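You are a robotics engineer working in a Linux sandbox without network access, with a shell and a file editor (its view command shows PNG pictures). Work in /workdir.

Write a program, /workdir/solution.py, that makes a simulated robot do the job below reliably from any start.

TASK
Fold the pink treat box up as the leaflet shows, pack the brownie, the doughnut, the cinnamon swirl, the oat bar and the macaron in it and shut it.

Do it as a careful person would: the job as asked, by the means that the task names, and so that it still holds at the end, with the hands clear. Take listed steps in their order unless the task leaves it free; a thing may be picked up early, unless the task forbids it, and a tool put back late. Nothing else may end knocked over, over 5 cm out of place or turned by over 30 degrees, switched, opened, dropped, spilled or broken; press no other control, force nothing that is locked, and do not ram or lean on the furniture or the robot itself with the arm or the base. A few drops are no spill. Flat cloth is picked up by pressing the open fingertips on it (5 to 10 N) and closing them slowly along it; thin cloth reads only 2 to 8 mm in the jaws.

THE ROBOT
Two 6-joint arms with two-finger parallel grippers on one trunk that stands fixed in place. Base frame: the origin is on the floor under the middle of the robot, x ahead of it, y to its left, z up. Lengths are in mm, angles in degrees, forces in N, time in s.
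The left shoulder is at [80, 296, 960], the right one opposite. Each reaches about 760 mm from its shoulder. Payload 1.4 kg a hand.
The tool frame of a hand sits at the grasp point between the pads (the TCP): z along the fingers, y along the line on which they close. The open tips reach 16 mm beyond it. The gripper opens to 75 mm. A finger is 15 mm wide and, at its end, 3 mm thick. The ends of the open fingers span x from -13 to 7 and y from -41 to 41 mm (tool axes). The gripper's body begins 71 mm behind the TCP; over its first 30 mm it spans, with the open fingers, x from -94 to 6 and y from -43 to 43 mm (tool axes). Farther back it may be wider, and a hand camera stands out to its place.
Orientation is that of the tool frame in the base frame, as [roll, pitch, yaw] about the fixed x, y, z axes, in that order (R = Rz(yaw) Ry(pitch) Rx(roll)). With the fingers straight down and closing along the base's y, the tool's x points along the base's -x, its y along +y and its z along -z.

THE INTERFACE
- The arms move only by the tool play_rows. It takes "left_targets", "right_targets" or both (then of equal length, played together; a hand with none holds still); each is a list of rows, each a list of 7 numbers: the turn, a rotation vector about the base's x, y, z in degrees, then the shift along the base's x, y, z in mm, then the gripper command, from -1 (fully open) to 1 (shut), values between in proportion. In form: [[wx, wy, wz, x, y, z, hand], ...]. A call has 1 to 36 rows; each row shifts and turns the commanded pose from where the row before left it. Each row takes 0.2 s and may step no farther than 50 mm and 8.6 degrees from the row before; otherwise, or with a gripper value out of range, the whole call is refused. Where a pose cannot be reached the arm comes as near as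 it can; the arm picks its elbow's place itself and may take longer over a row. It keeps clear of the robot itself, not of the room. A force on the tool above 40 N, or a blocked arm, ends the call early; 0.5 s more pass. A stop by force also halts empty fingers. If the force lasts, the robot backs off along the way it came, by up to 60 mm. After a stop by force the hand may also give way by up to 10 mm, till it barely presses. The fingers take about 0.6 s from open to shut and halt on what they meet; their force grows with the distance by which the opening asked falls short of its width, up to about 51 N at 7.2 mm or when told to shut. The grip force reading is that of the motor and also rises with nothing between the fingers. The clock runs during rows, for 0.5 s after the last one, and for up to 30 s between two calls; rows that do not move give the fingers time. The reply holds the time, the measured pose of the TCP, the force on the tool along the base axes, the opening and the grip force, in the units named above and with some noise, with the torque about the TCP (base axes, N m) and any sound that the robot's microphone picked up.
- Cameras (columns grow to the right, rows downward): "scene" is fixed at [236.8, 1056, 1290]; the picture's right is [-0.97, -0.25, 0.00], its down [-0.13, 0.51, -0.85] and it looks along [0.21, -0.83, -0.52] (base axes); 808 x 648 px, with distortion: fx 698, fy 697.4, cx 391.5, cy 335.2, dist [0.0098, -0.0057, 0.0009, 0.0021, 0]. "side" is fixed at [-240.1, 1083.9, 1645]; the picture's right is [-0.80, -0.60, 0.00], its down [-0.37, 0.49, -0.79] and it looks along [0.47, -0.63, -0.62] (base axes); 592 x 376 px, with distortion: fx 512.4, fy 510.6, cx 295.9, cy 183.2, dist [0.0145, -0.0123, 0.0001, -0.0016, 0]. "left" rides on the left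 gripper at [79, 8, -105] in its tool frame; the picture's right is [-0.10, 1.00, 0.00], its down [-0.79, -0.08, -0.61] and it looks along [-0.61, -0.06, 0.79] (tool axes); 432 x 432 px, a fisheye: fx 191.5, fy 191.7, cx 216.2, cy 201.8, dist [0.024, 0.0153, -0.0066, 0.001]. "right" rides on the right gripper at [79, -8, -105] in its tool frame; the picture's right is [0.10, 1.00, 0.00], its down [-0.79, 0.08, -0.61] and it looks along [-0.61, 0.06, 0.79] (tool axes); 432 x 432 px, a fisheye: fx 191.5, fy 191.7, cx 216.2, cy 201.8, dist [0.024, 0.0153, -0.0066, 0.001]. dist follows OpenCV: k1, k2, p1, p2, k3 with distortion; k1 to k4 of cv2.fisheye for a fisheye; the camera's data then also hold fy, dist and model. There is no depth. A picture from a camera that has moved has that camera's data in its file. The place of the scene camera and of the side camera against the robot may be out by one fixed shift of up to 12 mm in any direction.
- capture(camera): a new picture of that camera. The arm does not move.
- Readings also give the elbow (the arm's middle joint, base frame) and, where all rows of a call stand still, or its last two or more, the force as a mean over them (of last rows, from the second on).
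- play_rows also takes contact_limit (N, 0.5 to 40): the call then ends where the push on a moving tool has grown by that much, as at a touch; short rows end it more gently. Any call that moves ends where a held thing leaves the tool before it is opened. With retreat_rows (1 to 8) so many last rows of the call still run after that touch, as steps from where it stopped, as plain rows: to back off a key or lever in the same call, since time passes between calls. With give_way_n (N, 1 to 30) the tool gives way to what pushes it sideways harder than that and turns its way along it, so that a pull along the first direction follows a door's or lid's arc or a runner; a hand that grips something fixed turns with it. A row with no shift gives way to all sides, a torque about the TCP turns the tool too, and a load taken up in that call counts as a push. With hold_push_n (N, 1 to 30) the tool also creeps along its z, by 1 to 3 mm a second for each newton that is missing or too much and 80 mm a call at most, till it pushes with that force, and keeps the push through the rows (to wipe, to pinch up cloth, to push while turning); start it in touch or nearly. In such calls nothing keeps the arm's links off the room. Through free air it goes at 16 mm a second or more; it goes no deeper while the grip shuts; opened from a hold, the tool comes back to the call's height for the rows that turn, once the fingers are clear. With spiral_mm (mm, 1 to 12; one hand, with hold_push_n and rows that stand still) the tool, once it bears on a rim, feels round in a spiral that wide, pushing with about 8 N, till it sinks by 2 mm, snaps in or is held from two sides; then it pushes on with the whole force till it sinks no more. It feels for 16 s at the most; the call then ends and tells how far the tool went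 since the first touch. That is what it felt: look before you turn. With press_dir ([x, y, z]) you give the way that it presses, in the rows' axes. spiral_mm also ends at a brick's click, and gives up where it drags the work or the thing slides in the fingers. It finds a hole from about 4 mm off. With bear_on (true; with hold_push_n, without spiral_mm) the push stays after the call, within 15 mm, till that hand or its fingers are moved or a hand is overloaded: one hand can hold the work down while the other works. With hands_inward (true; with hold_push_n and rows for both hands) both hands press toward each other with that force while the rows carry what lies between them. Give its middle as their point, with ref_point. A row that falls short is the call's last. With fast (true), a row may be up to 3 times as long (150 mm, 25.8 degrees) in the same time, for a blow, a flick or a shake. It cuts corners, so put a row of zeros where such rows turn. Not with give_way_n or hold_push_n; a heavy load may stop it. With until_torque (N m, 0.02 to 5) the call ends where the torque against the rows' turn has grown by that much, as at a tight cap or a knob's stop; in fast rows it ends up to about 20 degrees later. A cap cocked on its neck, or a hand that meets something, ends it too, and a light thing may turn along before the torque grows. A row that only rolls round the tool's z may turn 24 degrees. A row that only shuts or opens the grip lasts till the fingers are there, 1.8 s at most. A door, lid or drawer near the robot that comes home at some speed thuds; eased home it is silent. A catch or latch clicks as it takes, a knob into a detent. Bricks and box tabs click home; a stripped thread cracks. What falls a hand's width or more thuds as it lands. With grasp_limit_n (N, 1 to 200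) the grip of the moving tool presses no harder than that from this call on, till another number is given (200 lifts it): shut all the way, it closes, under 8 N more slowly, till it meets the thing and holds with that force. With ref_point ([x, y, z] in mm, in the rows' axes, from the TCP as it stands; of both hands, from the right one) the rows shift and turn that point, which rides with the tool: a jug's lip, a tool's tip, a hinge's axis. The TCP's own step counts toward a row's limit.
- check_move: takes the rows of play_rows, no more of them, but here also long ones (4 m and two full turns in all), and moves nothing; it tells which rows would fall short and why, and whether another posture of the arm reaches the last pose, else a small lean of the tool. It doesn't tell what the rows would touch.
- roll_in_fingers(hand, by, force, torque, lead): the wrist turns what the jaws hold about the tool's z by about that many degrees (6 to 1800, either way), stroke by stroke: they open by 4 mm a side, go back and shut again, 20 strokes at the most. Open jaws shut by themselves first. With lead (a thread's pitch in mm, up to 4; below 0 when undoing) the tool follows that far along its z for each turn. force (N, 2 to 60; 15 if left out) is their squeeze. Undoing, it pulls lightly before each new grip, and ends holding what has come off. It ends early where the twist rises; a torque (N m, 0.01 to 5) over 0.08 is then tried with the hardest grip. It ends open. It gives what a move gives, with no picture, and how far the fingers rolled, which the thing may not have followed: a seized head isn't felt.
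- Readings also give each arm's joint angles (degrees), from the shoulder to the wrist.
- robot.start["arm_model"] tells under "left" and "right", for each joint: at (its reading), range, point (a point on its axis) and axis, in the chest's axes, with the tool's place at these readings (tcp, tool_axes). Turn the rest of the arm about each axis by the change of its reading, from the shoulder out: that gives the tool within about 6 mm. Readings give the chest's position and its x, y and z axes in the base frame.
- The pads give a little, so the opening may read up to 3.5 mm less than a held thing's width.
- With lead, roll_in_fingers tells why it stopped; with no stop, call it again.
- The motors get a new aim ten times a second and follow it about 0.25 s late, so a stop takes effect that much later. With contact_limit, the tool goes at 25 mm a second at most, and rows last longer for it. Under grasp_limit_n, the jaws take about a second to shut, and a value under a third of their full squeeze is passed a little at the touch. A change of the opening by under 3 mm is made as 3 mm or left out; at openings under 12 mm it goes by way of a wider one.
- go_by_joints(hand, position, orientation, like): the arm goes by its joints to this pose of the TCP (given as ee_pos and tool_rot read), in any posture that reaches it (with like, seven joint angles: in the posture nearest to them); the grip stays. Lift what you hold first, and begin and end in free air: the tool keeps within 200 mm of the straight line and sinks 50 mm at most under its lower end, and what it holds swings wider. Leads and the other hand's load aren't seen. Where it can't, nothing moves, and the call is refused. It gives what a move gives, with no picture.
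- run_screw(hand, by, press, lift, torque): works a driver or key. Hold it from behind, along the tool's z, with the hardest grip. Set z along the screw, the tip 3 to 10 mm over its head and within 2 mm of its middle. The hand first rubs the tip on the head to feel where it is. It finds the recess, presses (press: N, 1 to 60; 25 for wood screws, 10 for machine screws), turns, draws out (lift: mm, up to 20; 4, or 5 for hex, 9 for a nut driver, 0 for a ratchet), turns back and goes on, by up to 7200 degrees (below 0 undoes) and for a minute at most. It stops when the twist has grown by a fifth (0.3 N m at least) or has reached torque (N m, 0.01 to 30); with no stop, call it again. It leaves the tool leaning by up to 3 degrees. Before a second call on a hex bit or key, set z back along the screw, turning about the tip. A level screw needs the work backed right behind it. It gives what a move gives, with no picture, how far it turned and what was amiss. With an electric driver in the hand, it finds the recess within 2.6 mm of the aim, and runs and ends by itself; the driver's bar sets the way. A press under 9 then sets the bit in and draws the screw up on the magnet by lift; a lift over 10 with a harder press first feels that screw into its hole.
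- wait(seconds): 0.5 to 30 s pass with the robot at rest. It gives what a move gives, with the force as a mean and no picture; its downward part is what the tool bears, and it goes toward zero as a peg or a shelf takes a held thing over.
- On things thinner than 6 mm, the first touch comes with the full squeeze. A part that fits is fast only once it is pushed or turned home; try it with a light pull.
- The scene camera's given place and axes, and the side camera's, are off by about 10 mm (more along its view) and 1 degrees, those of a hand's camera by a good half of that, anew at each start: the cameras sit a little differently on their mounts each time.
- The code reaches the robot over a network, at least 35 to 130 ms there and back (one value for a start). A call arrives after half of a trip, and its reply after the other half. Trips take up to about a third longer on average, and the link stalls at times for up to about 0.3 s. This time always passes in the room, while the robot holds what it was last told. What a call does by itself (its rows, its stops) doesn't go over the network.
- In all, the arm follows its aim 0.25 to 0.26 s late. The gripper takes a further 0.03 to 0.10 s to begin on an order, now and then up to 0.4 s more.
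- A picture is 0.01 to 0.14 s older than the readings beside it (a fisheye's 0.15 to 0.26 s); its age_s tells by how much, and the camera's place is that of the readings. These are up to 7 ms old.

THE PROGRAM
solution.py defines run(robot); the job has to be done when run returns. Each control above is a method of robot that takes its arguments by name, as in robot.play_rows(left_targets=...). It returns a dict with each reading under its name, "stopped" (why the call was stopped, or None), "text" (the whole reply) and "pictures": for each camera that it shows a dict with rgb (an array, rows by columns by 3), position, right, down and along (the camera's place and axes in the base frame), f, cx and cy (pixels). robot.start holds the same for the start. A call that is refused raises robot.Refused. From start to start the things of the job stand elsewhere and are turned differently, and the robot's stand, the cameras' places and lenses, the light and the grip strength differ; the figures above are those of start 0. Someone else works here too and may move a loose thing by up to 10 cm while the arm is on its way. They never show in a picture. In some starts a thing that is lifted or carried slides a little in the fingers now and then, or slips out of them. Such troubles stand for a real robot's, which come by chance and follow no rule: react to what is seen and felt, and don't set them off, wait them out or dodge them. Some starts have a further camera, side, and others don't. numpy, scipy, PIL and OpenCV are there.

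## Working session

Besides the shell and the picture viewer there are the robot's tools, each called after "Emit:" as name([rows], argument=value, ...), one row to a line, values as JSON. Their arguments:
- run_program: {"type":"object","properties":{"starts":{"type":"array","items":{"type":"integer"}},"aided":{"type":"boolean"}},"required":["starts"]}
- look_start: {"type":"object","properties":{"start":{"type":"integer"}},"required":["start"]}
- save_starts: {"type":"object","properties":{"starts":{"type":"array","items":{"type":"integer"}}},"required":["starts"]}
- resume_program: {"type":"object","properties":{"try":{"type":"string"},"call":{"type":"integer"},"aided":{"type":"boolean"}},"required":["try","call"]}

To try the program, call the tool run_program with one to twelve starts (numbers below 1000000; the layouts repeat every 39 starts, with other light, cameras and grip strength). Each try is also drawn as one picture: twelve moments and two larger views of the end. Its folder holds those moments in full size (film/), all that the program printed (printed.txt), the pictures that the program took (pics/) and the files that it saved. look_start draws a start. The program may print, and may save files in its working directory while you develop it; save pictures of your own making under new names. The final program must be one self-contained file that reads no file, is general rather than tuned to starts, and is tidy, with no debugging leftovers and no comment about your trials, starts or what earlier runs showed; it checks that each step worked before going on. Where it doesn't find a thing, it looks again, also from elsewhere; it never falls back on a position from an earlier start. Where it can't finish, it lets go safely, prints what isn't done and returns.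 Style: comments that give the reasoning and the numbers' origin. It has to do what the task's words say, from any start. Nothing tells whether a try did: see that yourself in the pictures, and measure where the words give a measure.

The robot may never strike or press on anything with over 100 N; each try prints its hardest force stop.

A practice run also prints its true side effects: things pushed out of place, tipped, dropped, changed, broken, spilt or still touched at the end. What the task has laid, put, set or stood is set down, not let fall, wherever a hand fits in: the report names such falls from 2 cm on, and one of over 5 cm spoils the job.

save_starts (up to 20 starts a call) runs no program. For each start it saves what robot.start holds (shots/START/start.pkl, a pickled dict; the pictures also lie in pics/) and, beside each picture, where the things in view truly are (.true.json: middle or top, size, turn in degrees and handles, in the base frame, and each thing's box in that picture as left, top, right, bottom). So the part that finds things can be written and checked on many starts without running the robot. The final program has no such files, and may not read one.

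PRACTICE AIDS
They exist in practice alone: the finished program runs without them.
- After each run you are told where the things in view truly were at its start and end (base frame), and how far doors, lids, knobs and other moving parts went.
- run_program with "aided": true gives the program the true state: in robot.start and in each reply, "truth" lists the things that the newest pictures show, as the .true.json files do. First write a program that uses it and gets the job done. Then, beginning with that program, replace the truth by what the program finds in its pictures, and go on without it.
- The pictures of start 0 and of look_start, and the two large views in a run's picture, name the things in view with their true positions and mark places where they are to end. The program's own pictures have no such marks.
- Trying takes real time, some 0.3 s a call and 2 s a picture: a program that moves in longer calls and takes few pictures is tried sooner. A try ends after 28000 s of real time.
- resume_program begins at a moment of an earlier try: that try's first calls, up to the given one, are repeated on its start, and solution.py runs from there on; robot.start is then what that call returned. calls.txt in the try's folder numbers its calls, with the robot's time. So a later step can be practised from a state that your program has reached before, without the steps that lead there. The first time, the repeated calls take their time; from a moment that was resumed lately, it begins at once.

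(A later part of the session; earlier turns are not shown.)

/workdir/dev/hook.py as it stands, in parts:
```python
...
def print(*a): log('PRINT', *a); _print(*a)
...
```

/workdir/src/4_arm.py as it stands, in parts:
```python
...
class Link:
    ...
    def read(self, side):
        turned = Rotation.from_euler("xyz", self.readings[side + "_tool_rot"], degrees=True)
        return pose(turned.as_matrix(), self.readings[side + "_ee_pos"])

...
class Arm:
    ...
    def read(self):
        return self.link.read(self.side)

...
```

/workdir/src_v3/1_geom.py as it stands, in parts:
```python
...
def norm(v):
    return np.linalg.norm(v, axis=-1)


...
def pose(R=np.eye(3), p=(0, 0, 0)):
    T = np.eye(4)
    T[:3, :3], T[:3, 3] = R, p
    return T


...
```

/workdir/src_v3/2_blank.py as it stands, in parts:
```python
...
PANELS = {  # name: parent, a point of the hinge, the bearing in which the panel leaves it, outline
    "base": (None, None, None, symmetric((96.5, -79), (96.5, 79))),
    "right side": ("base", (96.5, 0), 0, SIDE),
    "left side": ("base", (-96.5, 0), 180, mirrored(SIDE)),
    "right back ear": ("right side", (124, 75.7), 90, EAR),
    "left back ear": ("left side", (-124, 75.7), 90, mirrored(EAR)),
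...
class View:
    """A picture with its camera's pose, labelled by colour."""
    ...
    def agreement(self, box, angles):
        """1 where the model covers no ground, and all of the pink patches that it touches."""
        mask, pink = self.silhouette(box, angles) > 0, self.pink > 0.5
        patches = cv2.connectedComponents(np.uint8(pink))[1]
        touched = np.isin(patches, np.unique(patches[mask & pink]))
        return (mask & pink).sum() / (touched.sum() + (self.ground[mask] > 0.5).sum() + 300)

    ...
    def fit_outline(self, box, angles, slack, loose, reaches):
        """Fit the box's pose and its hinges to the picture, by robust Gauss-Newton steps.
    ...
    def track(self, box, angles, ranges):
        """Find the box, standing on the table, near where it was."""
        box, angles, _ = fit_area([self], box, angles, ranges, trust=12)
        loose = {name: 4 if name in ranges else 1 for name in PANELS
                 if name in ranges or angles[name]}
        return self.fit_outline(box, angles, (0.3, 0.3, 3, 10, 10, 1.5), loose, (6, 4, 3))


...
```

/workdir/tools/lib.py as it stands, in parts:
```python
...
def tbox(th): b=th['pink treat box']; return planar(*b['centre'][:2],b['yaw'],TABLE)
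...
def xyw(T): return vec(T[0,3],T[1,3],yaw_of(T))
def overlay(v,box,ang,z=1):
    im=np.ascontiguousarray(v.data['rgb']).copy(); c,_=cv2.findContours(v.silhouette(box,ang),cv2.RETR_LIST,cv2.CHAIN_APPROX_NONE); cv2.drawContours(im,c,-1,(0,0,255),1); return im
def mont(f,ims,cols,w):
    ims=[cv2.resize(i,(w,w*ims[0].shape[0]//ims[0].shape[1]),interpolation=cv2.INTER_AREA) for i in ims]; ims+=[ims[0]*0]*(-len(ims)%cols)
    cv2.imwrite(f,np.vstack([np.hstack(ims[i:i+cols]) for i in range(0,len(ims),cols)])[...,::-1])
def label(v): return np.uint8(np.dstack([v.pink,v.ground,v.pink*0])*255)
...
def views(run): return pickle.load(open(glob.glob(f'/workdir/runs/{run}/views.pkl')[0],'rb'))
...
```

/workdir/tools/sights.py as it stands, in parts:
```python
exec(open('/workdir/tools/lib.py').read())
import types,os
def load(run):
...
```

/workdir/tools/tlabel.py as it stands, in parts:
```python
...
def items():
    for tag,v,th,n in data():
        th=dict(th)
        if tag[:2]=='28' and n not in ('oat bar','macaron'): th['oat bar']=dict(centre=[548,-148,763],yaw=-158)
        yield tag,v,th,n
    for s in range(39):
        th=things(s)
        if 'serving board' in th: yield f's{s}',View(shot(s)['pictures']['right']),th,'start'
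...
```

View /workdir/out/a.png

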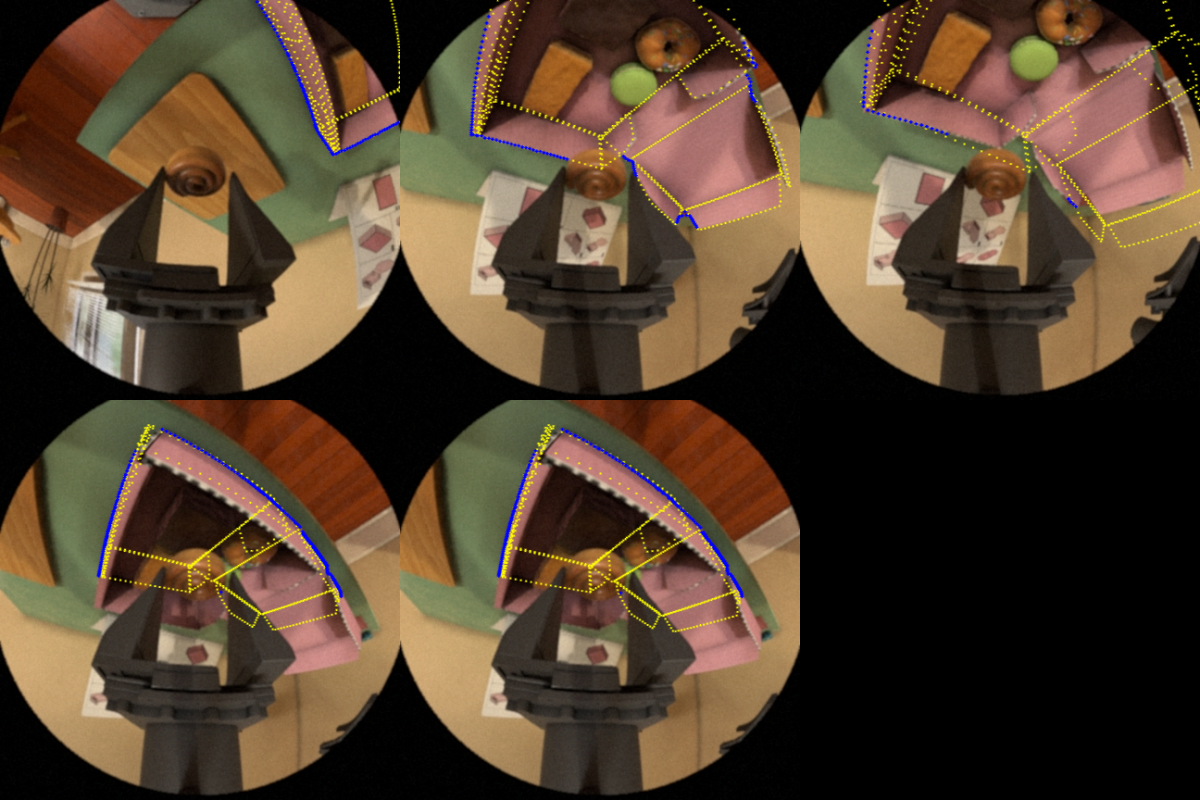

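```bash
cd /workdir && cat src/2_blank.py; cat tools/lib.py
```

```text
# ------------------------------------------------------------------------------ the blank

# The blank's frame has its origin on the table under the middle of the base, x toward the right
# side and y toward the lid.  The outlines are measured in pictures of the flat blank.
CARD = 3.0                          # thickness; the hinges lie half way through it


def mirrored(outline, sx=-1, sy=1):
    return [(sx * x, sy * y) for x, y in outline[::sx * sy]]


def symmetric(*half):
    return list(half) + mirrored(half)


SIDE = [(96.5, -75.7), (150, -75.7), (150, 75.7), (96.5, 75.7)]
EAR = [(99.5, 75.7), (148.5, 75.7), (148.5, 117.5), (139, 136), (99.5, 136)]
WING = [(92, 138), (103.5, 141), (114.6, 150.5), (125.8, 166.5), (137, 189), (137, 256.5),
        (92, 272.3)]
PANELS = {  # name: parent, a point of the hinge, the bearing in which the panel leaves it, outline
    "base": (None, None, None, symmetric((96.5, -79), (96.5, 79))),
    "right side": ("base", (96.5, 0), 0, SIDE),
    "left side": ("base", (-96.5, 0), 180, mirrored(SIDE)),
    "right back ear": ("right side", (124, 75.7), 90, EAR),
    "left back ear": ("left side", (-124, 75.7), 90, mirrored(EAR)),
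    "right front ear": ("right side", (124, -75.7), -90, mirrored(EAR, 1, -1)),
    "left front ear": ("left side", (-124, -75.7), -90, mirrored(EAR, -1, -1)),
    "front wall": ("base", (0, -79), -90, symmetric((98, -132.3), (98, -79))),
    "wall top": ("front wall", (0, -132.3), -90, symmetric((93, -139), (93, -132.3))),
    "inner wall": ("wall top", (0, -139), -90, symmetric(
        (36, -190.5), (38, -193), (68, -193), (70, -190.5), (90.5, -190.5), (93, -139))),
    "back wall": ("base", (0, 79), 90, symmetric((96.5, 79), (96.5, 132.2))),
    "lid": ("back wall", (0, 132.2), 90, symmetric((92, 132.2), (92, 280))),
    "right wing": ("lid", (92, 215), 0, WING),
    "left wing": ("lid", (-92, 215), 180, mirrored(WING)),
    "flap": ("lid", (0, 280), 90, symmetric((87, 280), (75, 324))),
}
FLAT = dict.fromkeys(PANELS, 0.0)


def panel_poses(angles):
    """For each panel, the pose that takes its flat outline to its folded place."""
    poses = {"base": np.eye(4)}
    for name, (parent, point, leaves, _) in PANELS.items():
        if parent:
            R, on_hinge = turn(vec(*polar(leaves - 90), 0), angles[name]), vec(*point, CARD / 2)
            poses[name] = poses[parent] @ pose(R, on_hinge - R @ on_hinge)
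    return poses


def edge_points(outline, spacing, phase):
    """Points along a counter-clockwise outline, and the outward normals there."""
    corners, points, normals = np.array(outline, float), [], []
    for a, edge in zip(corners, np.roll(corners, -1, 0) - corners):
        count = max(1, round(norm(edge) / spacing))
        points += [(*(a + edge * (i + phase) / count), 0) for i in range(count)]
        normals += [vec(edge[1], -edge[0], 0) / norm(edge)] * count
    return np.array(points), np.array(normals)


CORNERS = {name: edge_points(panel[3], 25, 0)[0] for name, panel in PANELS.items()}
EDGES = {name: edge_points(panel[3], 4, 0.5) for name, panel in PANELS.items()}


# ------------------------------------------------------------------------------- pictures

def soft_step(x):
    return 0.5 + 0.5 * np.tanh(x / 2)


def sample(image, pixels):
    pixels = np.float32(pixels if pixels.ndim == 3 else pixels[None])
    return cv2.remap(image, pixels, None, cv2.INTER_LINEAR)


class View:
    """A picture with its camera's pose, labelled by colour."""

    def __init__(self, picture, food=False):
        self.data = picture
        u, _, vt = np.linalg.svd(np.column_stack([picture[k] for k in ("right", "down", "along")]))
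        self.pose = pose(u @ vt, picture["position"])
        # Log colour ratios do not change with the light.  Taken relative to the card, which is
        # the one large thing near (0.42, 0), they lose the camera's colour cast as well.
        rgb = cv2.GaussianBlur(np.float32(picture["rgb"]), (0, 0), 0.7) + 2
        red, blue = np.log(rgb[..., 0] / rgb[..., 1]), np.log(rgb[..., 2] / rgb[..., 1])
        card = (red > 0.25) & (red < 0.65) & (np.abs(blue) < 0.18) & (rgb[..., 0] > 90)
        red0, blue0, light0 = ([np.median(a[card]) for a in (red, blue, rgb[..., 0])]
                               if card.sum() > 200 else (0.42, 0.0, 180.0))
        self.rgb, self.red, self.blue = rgb / light0, red - red0, blue - blue0
        light = np.log(self.rgb.max(axis=2))
        self.pink = (soft_step((self.red + 0.2) / 0.04) * soft_step((0.4 - self.red) / 0.05)
                     * soft_step((self.blue + 0.2) / 0.04) * soft_step((light + 1.1) / 0.1))
        # The ground is the green table or the brown board and floor.  The robot is grey, so it
        # counts for neither: what it hides is unknown.  So does brown once food hides the box.
        green, brown = (-0.7 - self.red - self.blue) / 0.04, (-0.5 - self.blue) / 0.04
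        ground = np.minimum(green, -brown) if food else np.maximum(green, brown)
        self.ground = soft_step(ground) * soft_step((light + 1.5) / 0.1)
        self.table = self.ground * (self.red < -0.47)
        # The lid is then seen before the leaflet, whose white has to outweigh its pink drawings.
        paper = (self.red < -0.25) * (self.blue > -0.3) * soft_step((light + 0.25) / 0.05)
        self.evidence = self.pink - np.maximum(self.ground, paper * food)

    def project(self, points):
        """Pixels of points in the base frame."""
        x, y, z = np.moveaxis(apply(inv(self.pose), points), -1, 0)
        k = self.data["dist"]
        if self.data["model"] == "fisheye":
            r = np.hypot(x, y) + 1e-9
            t = np.minimum(np.arctan2(r, z), 1.9)
            scale = t * np.polyval([*k[3::-1], 1], t * t) / r
            a, b = x * scale, y * scale
        else:
            x, y = x / np.maximum(z, 1), y / np.maximum(z, 1)
            r2 = np.minimum(x * x + y * y, 2)
            scale = np.polyval([k[4], k[1], k[0], 1], r2)
            a = x * scale + 2 * k[2] * x * y + k[3] * (r2 + 2 * x * x)
            b = y * scale + 2 * k[3] * x * y + k[2] * (r2 + 2 * y * y)
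        return np.stack([self.data["cx"] + self.data["f"] * a,
                         self.data["cy"] + self.data["fy"] * b], -1)

    def faces(self, box, angles):
        """For each panel, the pose of the face that it turns toward the camera."""
        for name, T in panel_poses(angles).items():
            T = box @ T
            upper = (self.pose[:3, 3] - T[:3, 3]) @ T[:3, 2] > CARD / 2
            yield name, T @ shift(0, 0, CARD) if upper else T

    def silhouette(self, box, angles):
        outlines = [apply(T, CORNERS[name]) for name, T in self.faces(box, angles)]
        pixels = np.int32(16 * self.project(np.concatenate(outlines)))
        mask = np.zeros(self.pink.shape, np.uint8)
        for outline in np.split(pixels, np.cumsum([len(o) for o in outlines[:-1]])):
            cv2.fillPoly(mask, [outline], 1, shift=4)
        return mask

    def support(self, box, angles):
        """Pink pixels less ground pixels within the model's silhouette."""
        mask = self.silhouette(box, angles)
        return cv2.mean(self.evidence, mask)[0] * cv2.countNonZero(mask)

    def agreement(self, box, angles):
        """1 where the model covers no ground, and all of the pink patches that it touches."""
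        mask, pink = self.silhouette(box, angles) > 0, self.pink > 0.5
        patches = cv2.connectedComponents(np.uint8(pink))[1]
        touched = np.isin(patches, np.unique(patches[mask & pink]))
        return (mask & pink).sum() / (touched.sum() + (self.ground[mask] > 0.5).sum() + 300)

    def find_edges(self, pixels, normals, reach):
        """Along each normal, the offset at which pink gives way to ground, and if it does so."""
        steps = np.arange(-reach - 3, reach + 6.1, 0.5)
        lines = pixels[:, None] + steps[:, None] * normals[:, None]
        pink, ground, rgb = (sample(a, lines) for a in (self.pink, self.ground, self.rgb))
        colour = np.concatenate([0.5 * rgb, 1.5 * (rgb[..., :1] - rgb[..., 1:2])], axis=2)
        offsets = steps[6:-12]

        def beside(a, pixels_out):
            first = round(6 + 2 * pixels_out)
            return a[:, first:first + len(offsets)]

        slope = norm(beside(colour, 0.5) - beside(colour, -0.5))
        drop = (np.minimum(beside(pink, -3), beside(pink, -2))
                - np.minimum(beside(pink, 1.5), beside(pink, 2.5))).clip(0)
        drop *= np.maximum(beside(ground, 3), beside(ground, 6))     # beyond the dark cut edge
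        rows = np.arange(len(pixels))
        best = (np.sqrt(slope) * drop * np.exp(-0.5 * (offsets / reach) ** 2)).argmax(axis=1)
        found = drop[rows, best] > 0.3
        near = (best[:, None] + np.arange(-3, 4)).clip(0, len(offsets) - 1)
        weight = slope[rows[:, None], near] ** 6 + 1e-20            # centre of the steepest part
        return (offsets[near] * weight).sum(axis=1) / weight.sum(axis=1), found

    def match_outline(self, box, angles, reach):
        """Pair the model's silhouette with the picture's.

        Gives points by panel, and for each the pixel found and the normal there."""
        mask, points, targets, normals = self.silhouette(box, angles), {}, [], []
        for name, T in self.faces(box, angles):
            flat, out = EDGES[name]
            pixels = self.project(apply(T, flat))
            along = self.project(apply(T, flat + np.cross(EZ, out))) - pixels
            outward = self.project(apply(T, flat + out)) - pixels
            normal = along[:, ::-1] * (1, -1) / (norm(along)[:, None] + 1e-9)
            normal *= np.sign((outward * normal).sum(axis=1))[:, None]
            eye = apply(inv(T), self.pose[:3, 3])
            offset, found = self.find_edges(pixels, normal, reach)
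            found &= abs(eye[2]) > 0.12 * norm(flat - eye)          # not seen edge-on
            found &= sample(mask, pixels + 2 * normal)[0] + sample(mask, pixels + 4 * normal)[0] == 0
            points[name] = flat[found]
            targets.append((pixels + offset[:, None] * normal)[found])
            normals.append(normal[found])
        return points, np.concatenate(targets), np.concatenate(normals)

    def fit_outline(self, box, angles, slack, loose, reaches):
        """Fit the box's pose and its hinges to the picture, by robust Gauss-Newton steps.

        slack holds the expected errors of the pose (turn about the camera, shift) and loose
        those of the hinges.  Gives pose, angles and the number of edge points that agree."""
        eye, sigma = shift(*self.pose[:3, 3]), np.r_[slack, list(loose.values())]

        def state(x):
            bent = {name: angles[name] + d for name, d in zip(loose, x[6:])}
            return eye @ twist(x) @ inv(eye) @ box, {**angles, **bent}

        def misses(x):
            placed = np.concatenate([apply(T, points[n]) for n, T in self.faces(*state(x))])
            return ((self.project(placed) - targets) * normals).sum(axis=1)

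        x = np.zeros(len(sigma))
        for reach in reaches:
            points, targets, normals = self.match_outline(*state(x), reach)
            miss = misses(x)
            J = np.column_stack([(misses(x + 0.01 * e) - miss) / 0.01 for e in np.eye(len(x))])
            for i in range(5):
                scale = max(0.7, reach / (2 + i))
                weight = (scale + miss ** 2 / scale) ** -2
                step = -np.linalg.solve(J.T * weight @ J + np.diag(sigma ** -2),
                                        J.T @ (weight * miss) + x / sigma ** 2)
                x, miss = x + step, miss + J @ step
        return *state(x), int((np.abs(miss) < 1.5).sum())

    def track(self, box, angles, ranges):
        """Find the box, standing on the table, near where it was."""
        box, angles, _ = fit_area([self], box, angles, ranges, trust=12)
        loose = {name: 4 if name in ranges else 1 for name in PANELS
                 if name in ranges or angles[name]}
        return self.fit_outline(box, angles, (0.3, 0.3, 3, 10, 10, 1.5), loose, (6, 4, 3))


def fit_area(views, box, angles, ranges, trust=0):
    """Slide the box, and bend hinges within their ranges, until it covers the most pink."""
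    def state(x):
        bent = {name: np.clip(a, *ranges[name]) for name, a in zip(ranges, x[3:])}
        return box @ planar(*x[:3]), {**angles, **bent}

    def score(x):
        # A small cost keeps what the pictures do not show at its expected value.  Hinges that are
        # trusted cost more pixels per degree, for the leaflet's pink drawings not to mislead.
        cost = 2 * np.abs(x - start).sum() + trust * np.abs(x - start)[3:].clip(0, 25).sum()
        return sum(view.support(*state(x)) for view in views) - cost

    start = np.r_[0.0, 0, 0, [angles[name] for name in ranges]]
    steps = np.r_[16, 16, 5, [8] * len(ranges)]
    x, _ = climb(score, start, steps, 2)
    for i, (low, high) in enumerate(ranges.values(), 3):
        x = max([np.r_[x[:i], a, x[i + 1:]] for a in np.arange(low, high, 6)] + [x], key=score)
    x, best = climb(score, x, steps / 2, 3)
    return *state(x), best


def top_view(view, image, height, cell):
    """An image resampled on a level grid over the work area; rows are y, columns x."""
    x, y = np.meshgrid(np.arange(-100, 1000, cell), np.arange(-600, 900, cell))
    return sample(image, view.project(np.stack([x, y, np.full(x.shape, height)], -1))), x, y


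def match(views, images, height, cell, outlines, yaws):
    """Where a level shape covers the most of the views' images: (x, y, yaw), and that sum."""
    grids = [top_view(view, image, height, cell) for view, image in zip(views, images)]
    total, (_, x, y) = sum(grid[0] for grid in grids), grids[0]
    half, found = int(norm(np.concatenate(outlines)).max() / cell) + 1, []
    for yaw in yaws:
        shape = np.zeros((2 * half + 1, 2 * half + 1), np.float32)
        for outline in outlines:
            cells = apply(planar(0, 0, yaw), outline)[:, :2] / cell + half
            cv2.fillPoly(shape, [np.int32(cells.round())], 1)
        cover = cv2.filter2D(total, -1, shape, borderType=cv2.BORDER_CONSTANT)
        i = cover.argmax()
        found.append((vec(x.flat[i], y.flat[i], yaw), cover.flat[i] * cell ** 2))
    return max(found, key=lambda fit: fit[1])


def find_blank(views):
    """Pose of the flat blank: where its shape, at any turn, covers most pink and least ground."""
    place, cover = match(views, [view.evidence for view in views], TABLE + CARD, 6,
                         list(CORNERS.values()), range(-180, 180, 5))
    # The blank covers 0.125 square metres; ask for a third of that.
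    return fit_area(views, planar(*place, TABLE), FLAT, {})[0] if cover > 40000 else None

import glob,pickle,json,sys,time
for f in sorted(glob.glob('/workdir/src/*.py')): exec(compile(open(f).read(),f,'exec'))
np.set_printoptions(precision=1,suppress=True,linewidth=200)
TN={n:'pink treat box '+{'flap':'lid flap','left wing':'left lid wing','right wing':'right lid wing'}.get(n,n) for n in PANELS}
def things(s):
    th={}
    for f in glob.glob(f'/workdir/shots/{s}/pics/*.true.json'):
        for t in json.load(open(f))['things']: th[t['name']]=t
    return th
def shot(s): return pickle.load(open(f'/workdir/shots/{s}/start.pkl','rb'))
def tbox(th): b=th['pink treat box']; return planar(*b['centre'][:2],b['yaw'],TABLE)
def tang(th): return {n:(th[TN[n]]['now'] if TN[n] in th and abs(th[TN[n]]['now'])>1.5 else 0.) for n in PANELS}
def xyw(T): return vec(T[0,3],T[1,3],yaw_of(T))
def overlay(v,box,ang,z=1):
    im=np.ascontiguousarray(v.data['rgb']).copy(); c,_=cv2.findContours(v.silhouette(box,ang),cv2.RETR_LIST,cv2.CHAIN_APPROX_NONE); cv2.drawContours(im,c,-1,(0,0,255),1); return im
def mont(f,ims,cols,w):
    ims=[cv2.resize(i,(w,w*ims[0].shape[0]//ims[0].shape[1]),interpolation=cv2.INTER_AREA) for i in ims]; ims+=[ims[0]*0]*(-len(ims)%cols)
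    cv2.imwrite(f,np.vstack([np.hstack(ims[i:i+cols]) for i in range(0,len(ims),cols)])[...,::-1])
def label(v): return np.uint8(np.dstack([v.pink,v.ground,v.pink*0])*255)
V=vec
CAL={1:{'left':V(-0.29, -0.16, 0.25, 0.0, 1.06, -0.98, -0.48, -0.03, 0.41, 5.33, -1.4, -4.26, 0.05, -0.11, -0.08),'right':V(0.9, -0.6, 0.63, -0.38, -1.52, 2.24, 3.49, -4.17, -3.51, 6.82, -5.03, -0.53, 0.03, 0.0, 0.17)},
4:{'left':V(-0.45, -0.1, -0.22, -1.3, 1.3, -1.71, -7.56, 0.64, -0.12, -1.03, -3.6, 0.42, 0.06, 0.11, 0.11),'right':V(-0.78, 1.54, -1.43, 2.51, -0.25, -2.42, 3.69, -0.45, -2.16, -7.26, -1.07, -1.26, -0.22, -0.33, -0.27)},
33:{'left':V(-0.17, -0.33, 0.2, 0.72, -0.9, 1.57, 3.13, 2.09, -1.7, 0.66, -3.6, -2.79, -0.41, -0.39, -0.11),'right':V(-1.2, 1.34, -0.68, 1.27, 1.47, -1.76, 5.58, -1.87, -3.85, -3.11, 6.03, -6.93, 1.12, 0.17, -0.03)}}
def oldview(p,k):
    v=View(p); h=p['cam']; x=CAL[k][h]; m=p['meas'][h]
    v.tool=shift(*x[6:9])@forward(h,joints(h,m)+x[:6]); v.pose=v.tool@shift(*x[9:12])@inv(m)@v.pose@pose(turn(x[12:15])); return v
def matches(v,B,A,z=1.5,reach=3):
    im=cv2.resize(np.ascontiguousarray(v.data['rgb']),None,fx=z,fy=z,interpolation=cv2.INTER_CUBIC); pts,tg,n=v.match_outline(B,A,reach)
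    for nm,T in v.faces(B,A):
        for u in v.project(apply(T,EDGES[nm][0][::2])): cv2.circle(im,tuple(np.int32(16*((u+.5)*z-.5))),8,(255,255,0),-1,cv2.LINE_AA,4)
    for u in tg: cv2.circle(im,tuple(np.int32(16*((u+.5)*z-.5))),20,(0,0,255),-1,cv2.LINE_AA,4)
    return im
def views(run): return pickle.load(open(glob.glob(f'/workdir/runs/{run}/views.pkl')[0],'rb'))
def mk(d):
    v=View({**d['data'],'rgb':cv2.imdecode(d['png'],1)}); v.pose=d['pose']; return v
```

```bash
cd /workdir && cat > tools/ttrack.py <<'E'
exec(open('/workdir/tools/lib.py').read())
import re,os
rows=[]
for f in sorted(glob.glob('/workdir/runs/09[6-9]*/views.pkl')+glob.glob('/workdir/runs/10*/views.pkl')):
    run=f.split('/')[-2]; L=open(f.replace('views.pkl','log.txt')).read()
    m=re.findall(r'^(\d+) == (1[5-9]|20) ',L,re.M); t0=float(m[0][0]) if m else 1e9
    for i,d in enumerate(pickle.load(open(f,'rb'))):
        if d['t']<t0 or not d['truth']: continue
        v=View({**d['data'],'rgb':cv2.imdecode(d['png'],1)},True); v.pose=d['pose']
        T=tbox(d['truth']); A,R=d['angles'],d['ranges']
        a=v.track(d['box'],A,R)
        loose={n:4 if n in R else 1 for n in PANELS if n in R or A[n]}
        b=v.fit_outline(d['box'],A,(0.3,0.3,3,10,10,1.5),loose,(6,4,3))
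        e=lambda B:norm((xyw(B)-xyw(T))[:2])
        rows.append((e(d['box']),e(a[0]),a[2],e(b[0]),b[2]))
        if max(e(a[0]),e(b[0]))>4: print(run,i,list(R),'prior %.0f | area %.0f n%d a%.2f| direct %.0f n%d a%.2f'%(e(d['box']),e(a[0]),a[2],v.agreement(*a[:2]),e(b[0]),b[2],v.agreement(*b[:2])),flush=True)
r=np.array(rows); print(len(r),np.percentile(r,[5,50,95],axis=0))
E
time python3 tools/ttrack.py; for r in runs/09* runs/10*; do grep -l "rake" $r/log.txt 2>/dev/null; done
```

```text
096_start14 100 [] prior 4 | area 4 n136 a0.99| direct 4 n139 a0.99
096_start14 101 [] prior 7 | area 5 n127 a0.99| direct 5 n127 a0.99
096_start14 102 [] prior 5 | area 6 n138 a0.99| direct 6 n139 a0.99
096_start14 103 [] prior 6 | area 9 n75 a0.99| direct 9 n76 a0.99
096_start14 104 [] prior 9 | area 8 n153 a0.91| direct 8 n142 a0.91
096_start14 105 [] prior 7 | area 7 n82 a0.99| direct 7 n82 a0.99
096_start14 106 [] prior 7 | area 7 n113 a0.98| direct 7 n113 a0.98
096_start14 107 [] prior 7 | area 5 n134 a0.91| direct 4 n131 a0.91
096_start14 108 [] prior 5 | area 4 n128 a0.91| direct 4 n128 a0.91
096_start14 109 [] prior 5 | area 7 n81 a0.98| direct 7 n99 a0.98
096_start14 110 [] prior 7 | area 5 n89 a0.96| direct 5 n88 a0.96
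096_start14 112 ['back wall', 'lid', 'flap'] prior 4 | area 7 n30 a0.95| direct 7 n35 a0.95
096_start14 113 ['back wall', 'lid', 'flap'] prior 4 | area 5 n152 a0.93| direct 5 n149 a0.93
096_start15 96 [] prior 5 | area 6 n143 a0.99| direct 6 n143 a0.99
096_start15 97 [] prior 6 | area 7 n119 a0.99| direct 7 n118 a0.99
096_start17 99 [] prior 15 | area 17 n71 a0.99| direct 17 n71 a0.99
096_start17 100 [] prior 17 | area 20 n109 a0.99| direct 20 n107 a0.99
096_start17 101 [] prior 19 | area 22 n161 a0.96| direct 22 n161 a0.96
096_start17 102 [] prior 21 | area 19 n74 a0.99| direct 19 n74 a0.99
096_start17 103 [] prior 107 | area 21 n76 a0.96| direct 101 n9 a0.31
096_start17 104 [] prior 85 | area 13 n40 a0.89| direct 88 n7 a0.32
096_start17 105 [] prior 65 | area 28 n20 a0.84| direct 65 n16 a0.55
096_start17 106 [] prior 18 | area 20 n113 a0.95| direct 20 n114 a0.95
096_start17 107 [] prior 18 | area 20 n105 a0.97| direct 20 n102 a0.97
096_start17 108 [] prior 19 | area 22 n214 a0.99| direct 22 n214 a0.99
096_start17 109 [] prior 26 | area 54 n92 a0.88| direct 21 n95 a0.64
096_start17 110 [] prior 53 | area 58 n83 a0.90| direct 41 n62 a0.77
096_start17 111 [] prior 59 | area 51 n75 a0.85| direct 52 n82 a0.85
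096_start17 112 [] prior 23 | area 48 n109 a0.89| direct 22 n105 a0.68
096_start17 113 [] prior 47 | area 52 n119 a0.92| direct 44 n81 a0.86
096_start17 114 [] prior 52 | area 44 n95 a0.86| direct 48 n95 a0.85
096_start17 115 [] prior 16 | area 21 n173 a0.96| direct 20 n107 a0.88
096_start17 116 [] prior 26 | area 25 n112 a0.96| direct 20 n108 a0.87
096_start35 96 [] prior 9 | area 9 n141 a0.99| direct 10 n137 a0.99
096_start35 97 [] prior 10 | area 11 n115 a0.99| direct 11 n115 a0.99
096_start35 98 [] prior 8 | area 13 n171 a0.97| direct 13 n172 a0.97
096_start35 99 [] prior 13 | area 10 n84 a0.97| direct 10 n84 a0.97
096_start35 100 [] prior 10 | area 11 n169 a0.98| direct 11 n169 a0.98
096_start35 101 [] prior 11 | area 13 n247 a0.98| direct 13 n251 a0.98
096_start35 102 [] prior 12 | area 12 n249 a0.98| direct 12 n251 a0.98
096_start35 103 [] prior 12 | area 9 n132 a0.97| direct 9 n134 a0.97
096_start35 104 [] prior 9 | area 9 n81 a0.95| direct 9 n76 a0.95
096_start35 105 ['back wall', 'lid', 'flap'] prior 9 | area 10 n148 a0.94| direct 10 n152 a0.94
096_start35 106 ['back wall', 'lid', 'flap'] prior 11 | area 10 n83 a0.96| direct 10 n62 a0.96
096_start35 107 ['back wall', 'lid', 'flap'] prior 23 | area 11 n172 a0.98| direct 12 n173 a0.98
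096_start4 96 [] prior 6 | area 7 n126 a0.99| direct 7 n127 a0.99
096_start4 97 [] prior 8 | area 8 n116 a0.99| direct 8 n116 a0.99
096_start4 98 [] prior 6 | area 11 n154 a0.96| direct 11 n154 a0.96
096_start4 99 [] prior 10 | area 8 n91 a0.99| direct 8 n91 a0.99
096_start4 100 [] prior 8 | area 10 n175 a0.98| direct 10 n176 a0.98
096_start4 101 [] prior 10 | area 9 n164 a0.98| direct 9 n161 a0.98
096_start4 102 [] prior 8 | area 9 n196 a0.98| direct 9 n190 a0.98
096_start4 103 [] prior 9 | area 9 n134 a0.97| direct 9 n133 a0.97
096_start4 104 [] prior 9 | area 8 n109 a0.95| direct 8 n106 a0.95
096_start4 105 ['back wall', 'lid', 'flap'] prior 8 | area 6 n162 a0.96| direct 6 n166 a0.96
096_start4 106 ['back wall', 'lid', 'flap'] prior 6 | area 8 n68 a0.95| direct 8 n57 a0.95
096_start4 107 ['back wall', 'lid', 'flap'] prior 14 | area 8 n162 a0.98| direct 8 n180 a0.98
096_start4 108 ['back wall', 'lid', 'flap'] prior 6 | area 10 n279 a0.98| direct 10 n278 a0.98
096_start4 109 ['back wall', 'lid', 'flap'] prior 10 | area 11 n301 a0.97| direct 11 n286 a0.97
096_start4 110 ['back wall', 'lid', 'flap'] prior 12 | area 10 n128 a0.98| direct 10 n124 a0.98
096_start4 111 ['back wall', 'lid', 'flap'] prior 11 | area 8 n119 a0.96| direct 7 n119 a0.96
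096_start4 112 ['back wall', 'lid', 'flap'] prior 10 | area 7 n135 a0.94| direct 7 n94 a0.86
096_start4 113 ['back wall', 'lid', 'flap'] prior 8 | area 8 n99 a0.95| direct 8 n79 a0.95
096_start4 114 ['back wall', 'lid', 'flap'] prior 8 | area 8 n187 a0.98| direct 8 n186 a0.98
096_start4 115 ['back wall', 'lid', 'flap'] prior 7 | area 10 n297 a0.97| direct 10 n303 a0.97
096_start4 116 ['back wall', 'lid', 'flap'] prior 12 | area 11 n288 a0.97| direct 11 n300 a0.97
096_start4 117 ['back wall', 'lid', 'flap'] prior 11 | area 9 n129 a0.98| direct 9 n120 a0.98
096_start4 118 ['back wall', 'lid', 'flap'] prior 9 | area 8 n97 a0.96| direct 8 n115 a0.95
096_start4 119 ['back wall', 'lid', 'flap'] prior 12 | area 7 n146 a0.94| direct 7 n90 a0.85
096_start4 120 ['back wall', 'lid', 'flap'] prior 8 | area 9 n67 a0.95| direct 8 n64 a0.95
096_start4 121 ['back wall', 'lid', 'flap'] prior 9 | area 8 n189 a0.98| direct 8 n194 a0.98
096_start4 122 ['back wall', 'lid', 'flap'] prior 7 | area 12 n302 a0.97| direct 11 n298 a0.97
096_start4 123 ['back wall', 'lid', 'flap'] prior 11 | area 11 n287 a0.97| direct 11 n282 a0.97
096_start4 124 ['back wall', 'lid', 'flap'] prior 11 | area 11 n140 a0.99| direct 11 n142 a0.98
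096_start4 125 ['back wall', 'lid', 'flap'] prior 11 | area 8 n123 a0.96| direct 8 n145 a0.96
096_start4 126 ['back wall', 'lid', 'flap'] prior 10 | area 6 n144 a0.94| direct 6 n100 a0.86
096_start4 127 ['back wall', 'lid', 'flap'] prior 7 | area 9 n82 a0.95| direct 9 n63 a0.95
096_start4 128 ['back wall', 'lid', 'flap'] prior 8 | area 8 n177 a0.98| direct 8 n177 a0.98
097_start27 96 [] prior 12 | area 13 n159 a0.99| direct 14 n156 a0.99
097_start27 97 [] prior 13 | area 9 n125 a0.99| direct 10 n111 a0.99
097_start27 98 [] prior 14 | area 13 n99 a0.99| direct 12 n89 a0.99
097_start5 102 [] prior 8 | area 7 n165 a0.99| direct 7 n165 a0.99
097_start5 103 [] prior 8 | area 8 n139 a0.99| direct 8 n139 a0.99
097_start5 104 [] prior 11 | area 8 n119 a0.99| direct 7 n119 a0.99
097_start9 105 [] prior 11 | area 12 n44 a0.98| direct 12 n42 a0.98
097_start9 106 [] prior 12 | area 9 n48 a0.99| direct 9 n38 a0.99
097_start9 107 [] prior 11 | area 12 n48 a0.99| direct 12 n47 a0.99
098_start15 0 [] prior 5 | area 5 n143 a0.99| direct 5 n147 a0.99
098_start15 1 [] prior 5 | area 7 n116 a0.99| direct 7 n116 a0.99
098_start15 2 [] prior 6 | area 5 n195 a0.95| direct 5 n193 a0.95
098_start15 3 [] prior 5 | area 7 n82 a0.99| direct 7 n82 a0.99
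098_start15 7 [] prior 3 | area 7 n136 a0.98| direct 7 n130 a0.98
098_start15 8 [] prior 7 | area 8 n93 a0.94| direct 7 n89 a0.94
098_start15 9 ['back wall', 'lid', 'flap'] prior 10 | area 5 n140 a0.93| direct 5 n149 a0.93
098_start15 10 ['back wall', 'lid', 'flap'] prior 6 | area 6 n47 a0.97| direct 6 n53 a0.97
098_start15 11 ['back wall', 'lid', 'flap'] prior 10 | area 7 n211 a0.98| direct 7 n201 a0.98
099_start17 0 [] prior 15 | area 17 n86 a0.99| direct 17 n86 a0.99
099_start17 1 [] prior 18 | area 18 n67 a0.99| direct 18 n68 a0.99
099_start17 2 [] prior 19 | area 19 n100 a0.99| direct 19 n100 a0.99
099_start17 3 [] prior 19 | area 17 n63 a0.95| direct 17 n62 a0.95
099_start17 4 [] prior 17 | area 20 n82 a0.99| direct 20 n82 a0.99
099_start17 5 [] prior 18 | area 19 n138 a0.98| direct 19 n138 a0.98
099_start17 6 [] prior 19 | area 19 n154 a0.98| direct 19 n154 a0.98
099_start17 7 [] prior 19 | area 19 n154 a0.98| direct 19 n154 a0.98
099_start17 8 [] prior 19 | area 18 n122 a0.97| direct 18 n116 a0.97
099_start17 9 [] prior 18 | area 18 n117 a0.98| direct 18 n105 a0.98
099_start17 10 ['back wall', 'lid', 'flap'] prior 21 | area 17 n153 a0.96| direct 17 n155 a0.96
099_start17 11 ['back wall', 'lid', 'flap'] prior 17 | area 18 n78 a0.98| direct 17 n84 a0.98
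099_start17 12 ['back wall', 'lid', 'flap'] prior 27 | area 18 n255 a0.98| direct 18 n279 a0.98
100_start41 102 [] prior 9 | area 8 n80 a0.99| direct 8 n72 a0.99
100_start41 103 [] prior 8 | area 9 n36 a0.99| direct 9 n49 a0.99
100_start41 104 [] prior 10 | area 11 n48 a0.98| direct 11 n44 a0.99
100_start47 108 [] prior 1 | area 4 n66 a0.98| direct 5 n64 a0.98
100_start47 109 [] prior 4 | area 5 n171 a0.97| direct 5 n172 a0.97
100_start47 110 [] prior 5 | area 5 n100 a0.99| direct 5 n100 a0.99
100_start48 108 [] prior 9 | area 12 n35 a0.98| direct 12 n35 a0.98
100_start48 109 [] prior 11 | area 9 n31 a0.99| direct 9 n31 a0.99
100_start48 110 [] prior 9 | area 9 n16 a0.98| direct 9 n16 a0.98
100_start48 111 [] prior 10 | area 9 n70 a0.98| direct 9 n71 a0.98
100_start66 99 [] prior 11 | area 11 n166 a0.99| direct 10 n164 a0.99
100_start66 100 [] prior 10 | area 11 n118 a0.99| direct 11 n118 a0.99
100_start66 101 [] prior 13 | area 11 n90 a0.99| direct 11 n114 a0.99
100_start66 102 [] prior 11 | area 7 n107 a0.99| direct 7 n106 a0.99
100_start66 103 [] prior 7 | area 5 n100 a0.99| direct 5 n100 a0.99
100_start66 104 [] prior 5 | area 6 n146 a0.97| direct 6 n146 a0.97
100_start66 105 [] prior 6 | area 7 n139 a0.99| direct 7 n139 a0.99
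100_start66 106 [] prior 7 | area 6 n131 a0.98| direct 6 n129 a0.98
100_start66 107 [] prior 6 | area 9 n155 a0.92| direct 10 n158 a0.92
100_start66 108 [] prior 9 | area 10 n182 a0.92| direct 10 n177 a0.92
100_start66 109 [] prior 10 | area 10 n103 a0.97| direct 10 n99 a0.97
100_start66 110 [] prior 10 | area 10 n75 a0.96| direct 10 n75 a0.96
100_start66 111 ['back wall', 'lid', 'flap'] prior 14 | area 11 n112 a0.90| direct 11 n108 a0.91
100_start66 112 ['back wall', 'lid', 'flap'] prior 10 | area 9 n43 a0.94| direct 9 n59 a0.95
100_start66 113 ['back wall', 'lid', 'flap'] prior 18 | area 8 n135 a0.94| direct 9 n128 a0.93
101_start41 99 [] prior 8 | area 7 n77 a0.99| direct 7 n77 a0.99
101_start41 100 [] prior 6 | area 7 n33 a0.99| direct 7 n33 a0.99
101_start41 101 [] prior 10 | area 12 n29 a0.98| direct 11 n26 a0.98
101_start41 102 [] prior 9 | area 6 n67 a0.99| direct 6 n66 a0.99
101_start41 103 [] prior 6 | area 4 n200 a0.97| direct 4 n199 a0.97
101_start41 105 [] prior 4 | area 5 n133 a0.98| direct 5 n132 a0.98
101_start41 106 [] prior 8 | area 12 n93 a0.96| direct 12 n92 a0.96
101_start41 108 [] prior 1 | area 58 n13 a0.94| direct 2 n3 a0.78
101_start41 109 [] prior 58 | area 55 n125 a0.62| direct 59 n2 a0.37
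101_start41 110 [] prior 32 | area 55 n111 a0.63| direct 32 n64 a0.54
101_start44 99 [] prior 9 | area 8 n148 a0.99| direct 8 n149 a0.99
101_start44 100 [] prior 9 | area 8 n59 a0.99| direct 8 n59 a0.99
101_start44 101 [] prior 10 | area 8 n63 a0.99| direct 8 n60 a0.99
101_start44 102 [] prior 9 | area 11 n133 a0.98| direct 11 n138 a0.98
101_start44 103 [] prior 11 | area 13 n119 a0.99| direct 13 n120 a0.99
101_start44 104 [] prior 13 | area 13 n231 a0.95| direct 13 n231 a0.95
101_start44 105 [] prior 13 | area 12 n193 a0.98| direct 12 n192 a0.98
101_start44 106 [] prior 10 | area 11 n186 a0.98| direct 11 n187 a0.98
101_start44 107 [] prior 11 | area 11 n164 a0.97| direct 11 n165 a0.97
101_start44 108 [] prior 11 | area 11 n173 a0.97| direct 11 n168 a0.97
101_start44 109 [] prior 11 | area 11 n155 a0.98| direct 10 n146 a0.98
101_start44 110 [] prior 11 | area 11 n110 a0.94| direct 11 n110 a0.94
101_start44 111 ['back wall', 'lid', 'flap'] prior 13 | area 8 n176 a0.94| direct 8 n179 a0.94
101_start44 112 ['back wall', 'lid', 'flap'] prior 9 | area 11 n114 a0.96| direct 11 n120 a0.96
101_start44 113 ['back wall', 'lid', 'flap'] prior 31 | area 10 n193 a0.98| direct 18 n160 a0.89
101_start47 101 [] prior 7 | area 4 n94 a0.99| direct 4 n95 a0.99
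101_start47 103 [] prior 3 | area 5 n69 a0.99| direct 5 n69 a0.99
101_start47 104 [] prior 5 | area 5 n148 a0.97| direct 5 n149 a0.97
101_start47 105 [] prior 5 | area 7 n150 a0.98| direct 7 n153 a0.98
101_start51 96 [] prior 14 | area 13 n138 a0.99| direct 13 n148 a0.99
101_start51 97 [] prior 14 | area 12 n71 a0.99| direct 12 n71 a0.99
101_start51 98 [] prior 14 | area 13 n86 a0.99| direct 14 n93 a0.99
101_start51 99 [] prior 13 | area 15 n132 a0.99| direct 15 n132 a0.99
101_start51 100 [] prior 15 | area 18 n131 a0.99| direct 18 n131 a0.99
101_start51 101 [] prior 17 | area 16 n236 a0.96| direct 16 n232 a0.96
101_start51 102 [] prior 16 | area 16 n134 a0.99| direct 16 n134 a0.99
101_start51 103 [] prior 16 | area 16 n179 a0.98| direct 16 n179 a0.98
101_start51 104 [] prior 16 | area 13 n249 a0.98| direct 13 n248 a0.98
101_start51 105 [] prior 13 | area 12 n257 a0.98| direct 12 n256 a0.98
101_start51 106 [] prior 13 | area 14 n128 a0.98| direct 14 n141 a0.98
101_start51 107 [] prior 14 | area 15 n118 a0.95| direct 15 n120 a0.95
101_start51 108 ['back wall', 'lid', 'flap'] prior 19 | area 13 n163 a0.90| direct 13 n155 a0.90
101_start51 109 ['back wall', 'lid', 'flap'] prior 13 | area 14 n69 a0.94| direct 15 n83 a0.95
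101_start51 110 ['back wall', 'lid', 'flap'] prior 20 | area 13 n180 a0.98| direct 13 n184 a0.98
101_start64 102 [] prior 15 | area 13 n166 a0.99| direct 13 n163 a0.99
101_start64 103 [] prior 13 | area 15 n143 a0.99| direct 14 n140 a0.99
101_start64 104 [] prior 15 | area 14 n144 a0.99| direct 14 n146 a0.99
101_start64 105 [] prior 14 | area 15 n106 a0.99| direct 15 n107 a0.99
101_start64 106 [] prior 14 | area 12 n100 a0.97| direct 12 n100 a0.97
101_start64 107 [] prior 12 | area 12 n167 a0.95| direct 12 n169 a0.95
101_start64 108 [] prior 12 | area 12 n134 a0.99| direct 12 n135 a0.99
101_start64 109 [] prior 12 | area 13 n116 a0.98| direct 13 n115 a0.98
101_start64 110 [] prior 15 | area 17 n190 a0.94| direct 17 n190 a0.94
101_start64 111 [] prior 17 | area 17 n151 a0.93| direct 17 n150 a0.93
101_start64 112 [] prior 16 | area 14 n85 a0.97| direct 13 n114 a0.98
101_start64 113 [] prior 14 | area 14 n79 a0.94| direct 14 n79 a0.94
101_start64 114 ['back wall', 'lid', 'flap'] prior 18 | area 14 n100 a0.85| direct 14 n101 a0.85
101_start64 115 ['back wall', 'lid', 'flap'] prior 13 | area 14 n33 a0.97| direct 13 n33 a0.97
101_start64 116 ['back wall', 'lid', 'flap'] prior 22 | area 14 n137 a0.95| direct 14 n141 a0.95
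101_start76 99 [] prior 13 | area 10 n133 a0.98| direct 11 n170 a0.98
101_start76 100 [] prior 11 | area 15 n139 a0.99| direct 15 n140 a0.99
101_start76 101 [] prior 16 | area 15 n175 a0.97| direct 15 n175 a0.97
101_start76 102 [] prior 15 | area 14 n122 a0.99| direct 14 n122 a0.99
101_start76 103 [] prior 14 | area 14 n99 a0.98| direct 14 n99 a0.98
101_start76 104 [] prior 14 | area 11 n205 a0.98| direct 11 n198 a0.98
101_start76 105 [] prior 10 | area 11 n198 a0.98| direct 11 n203 a0.98
101_start76 106 [] prior 11 | area 13 n122 a0.98| direct 13 n124 a0.98
101_start76 107 [] prior 14 | area 13 n125 a0.96| direct 13 n100 a0.96
101_start76 108 ['back wall', 'lid', 'flap'] prior 17 | area 12 n154 a0.96| direct 12 n123 a0.96
101_start76 109 ['back wall', 'lid', 'flap'] prior 12 | area 14 n72 a0.97| direct 14 n69 a0.97
101_start76 110 ['back wall', 'lid', 'flap'] prior 15 | area 16 n270 a0.98| direct 16 n273 a0.98
222 [[  3.8   3.5  43.    3.6  35.2]
 [ 10.6  10.3 128.   10.4 123.5]
 [ 25.8  21.6 246.4  21.5 247.2]]
runs/094_start16/log.txt
runs/094_start18/log.txt
runs/095_start18/log.txt
runs/096_start17/log.txt
runs/099_start17/log.txt
runs/100_start47/log.txt
runs/101_start41/log.txt
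runs/101_start47/log.txt
real	0m29.324s
user	0m29.133s
sys	0m0.368s
```

```bash
cd /workdir && cat > /tmp/a.py <<'E'
exec(open('/workdir/tools/lib.py').read())
V_=views('101_start41'); ims=[]
for i in (107,108):
    d=V_[i]; v=View({**d['data'],'rgb':cv2.imdecode(d['png'],1)},True); v.pose=d['pose']
    ims+=[overlay(v,d['box'],d['angles']),label(v),np.uint8(np.dstack([v.evidence*127+128]*3))]
    print(xyw(d['box']),xyw(tbox(d['truth'])),v.pose[:3,3],{k:round(a) for k,a in d['angles'].items()})
mont('/workdir/out/a.png',ims,3,432)
E
python3 /tmp/a.py; grep -A8 "^1238" runs/101_start41/log.txt | cut -c1-200
```

```text
[401.3  99.2  -0.1] [410. 107.   0.] [349.3  61.3 902.6] {'base': 0, 'right side': 90, 'left side': 87, 'right back ear': 89, 'left back ear': 90, 'right front ear': 90, 'left front ear': 90, 'front wall': 89, 'wall top': 87, 'inner wall': 92, 'back wall': 27, 'lid': 0, 'right wing': 91, 'left wing': 88, 'flap': 45}
[410.7 107.1   0. ] [410. 107.   0.] [348.8  55.6 884.4] {'base': 0, 'right side': 90, 'left side': 87, 'right back ear': 89, 'left back ear': 90, 'right front ear': 90, 'left front ear': 90, 'front wall': 90, 'wall top': 87, 'inner wall': 92, 'back wall': 26, 'lid': 0, 'right wing': 90, 'left wing': 88, 'flap': 45}
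1238   m r put+7 p-16,-212,96 e1,-0,-1 F-0,1,-1 g51.3/5 | 410,107,0
1242   t r put+9 p51,37,102 e-1,1,2 F0,2,1 g51.3/5 | 410,107,0
1243   look r put+10 #107 d12 n87 a0.99 z1.6 err 0.7,0.1,0.0
1247   t r put+9 p34,16,66 e-19,-20,-34 F1,1,-2 g51.3/5 m-3 | 410,107,0
1248   look r put+10 #108 d58 n13 a0.94 z-0.3 err -57.3,-8.2,-2.9
1250   t r put+9 p54,39,105 e1,3,5 F-2,-3,0 g51.3/5 | 410,107,0
1251   look r put+10 #110 d-1 n111 a0.63 z1.8 err -4.6,31.9,-1.7
1256   t r put_back+6 p-15,-253,26 e-1,-1,-1 F2,1,-1 g51.3/6 | 410,107,0
1258   m r put_back+7 p-14,-253,17 e-0,-1,-0 F-1,-1,0 g75.0/0 | 410,107,0
```

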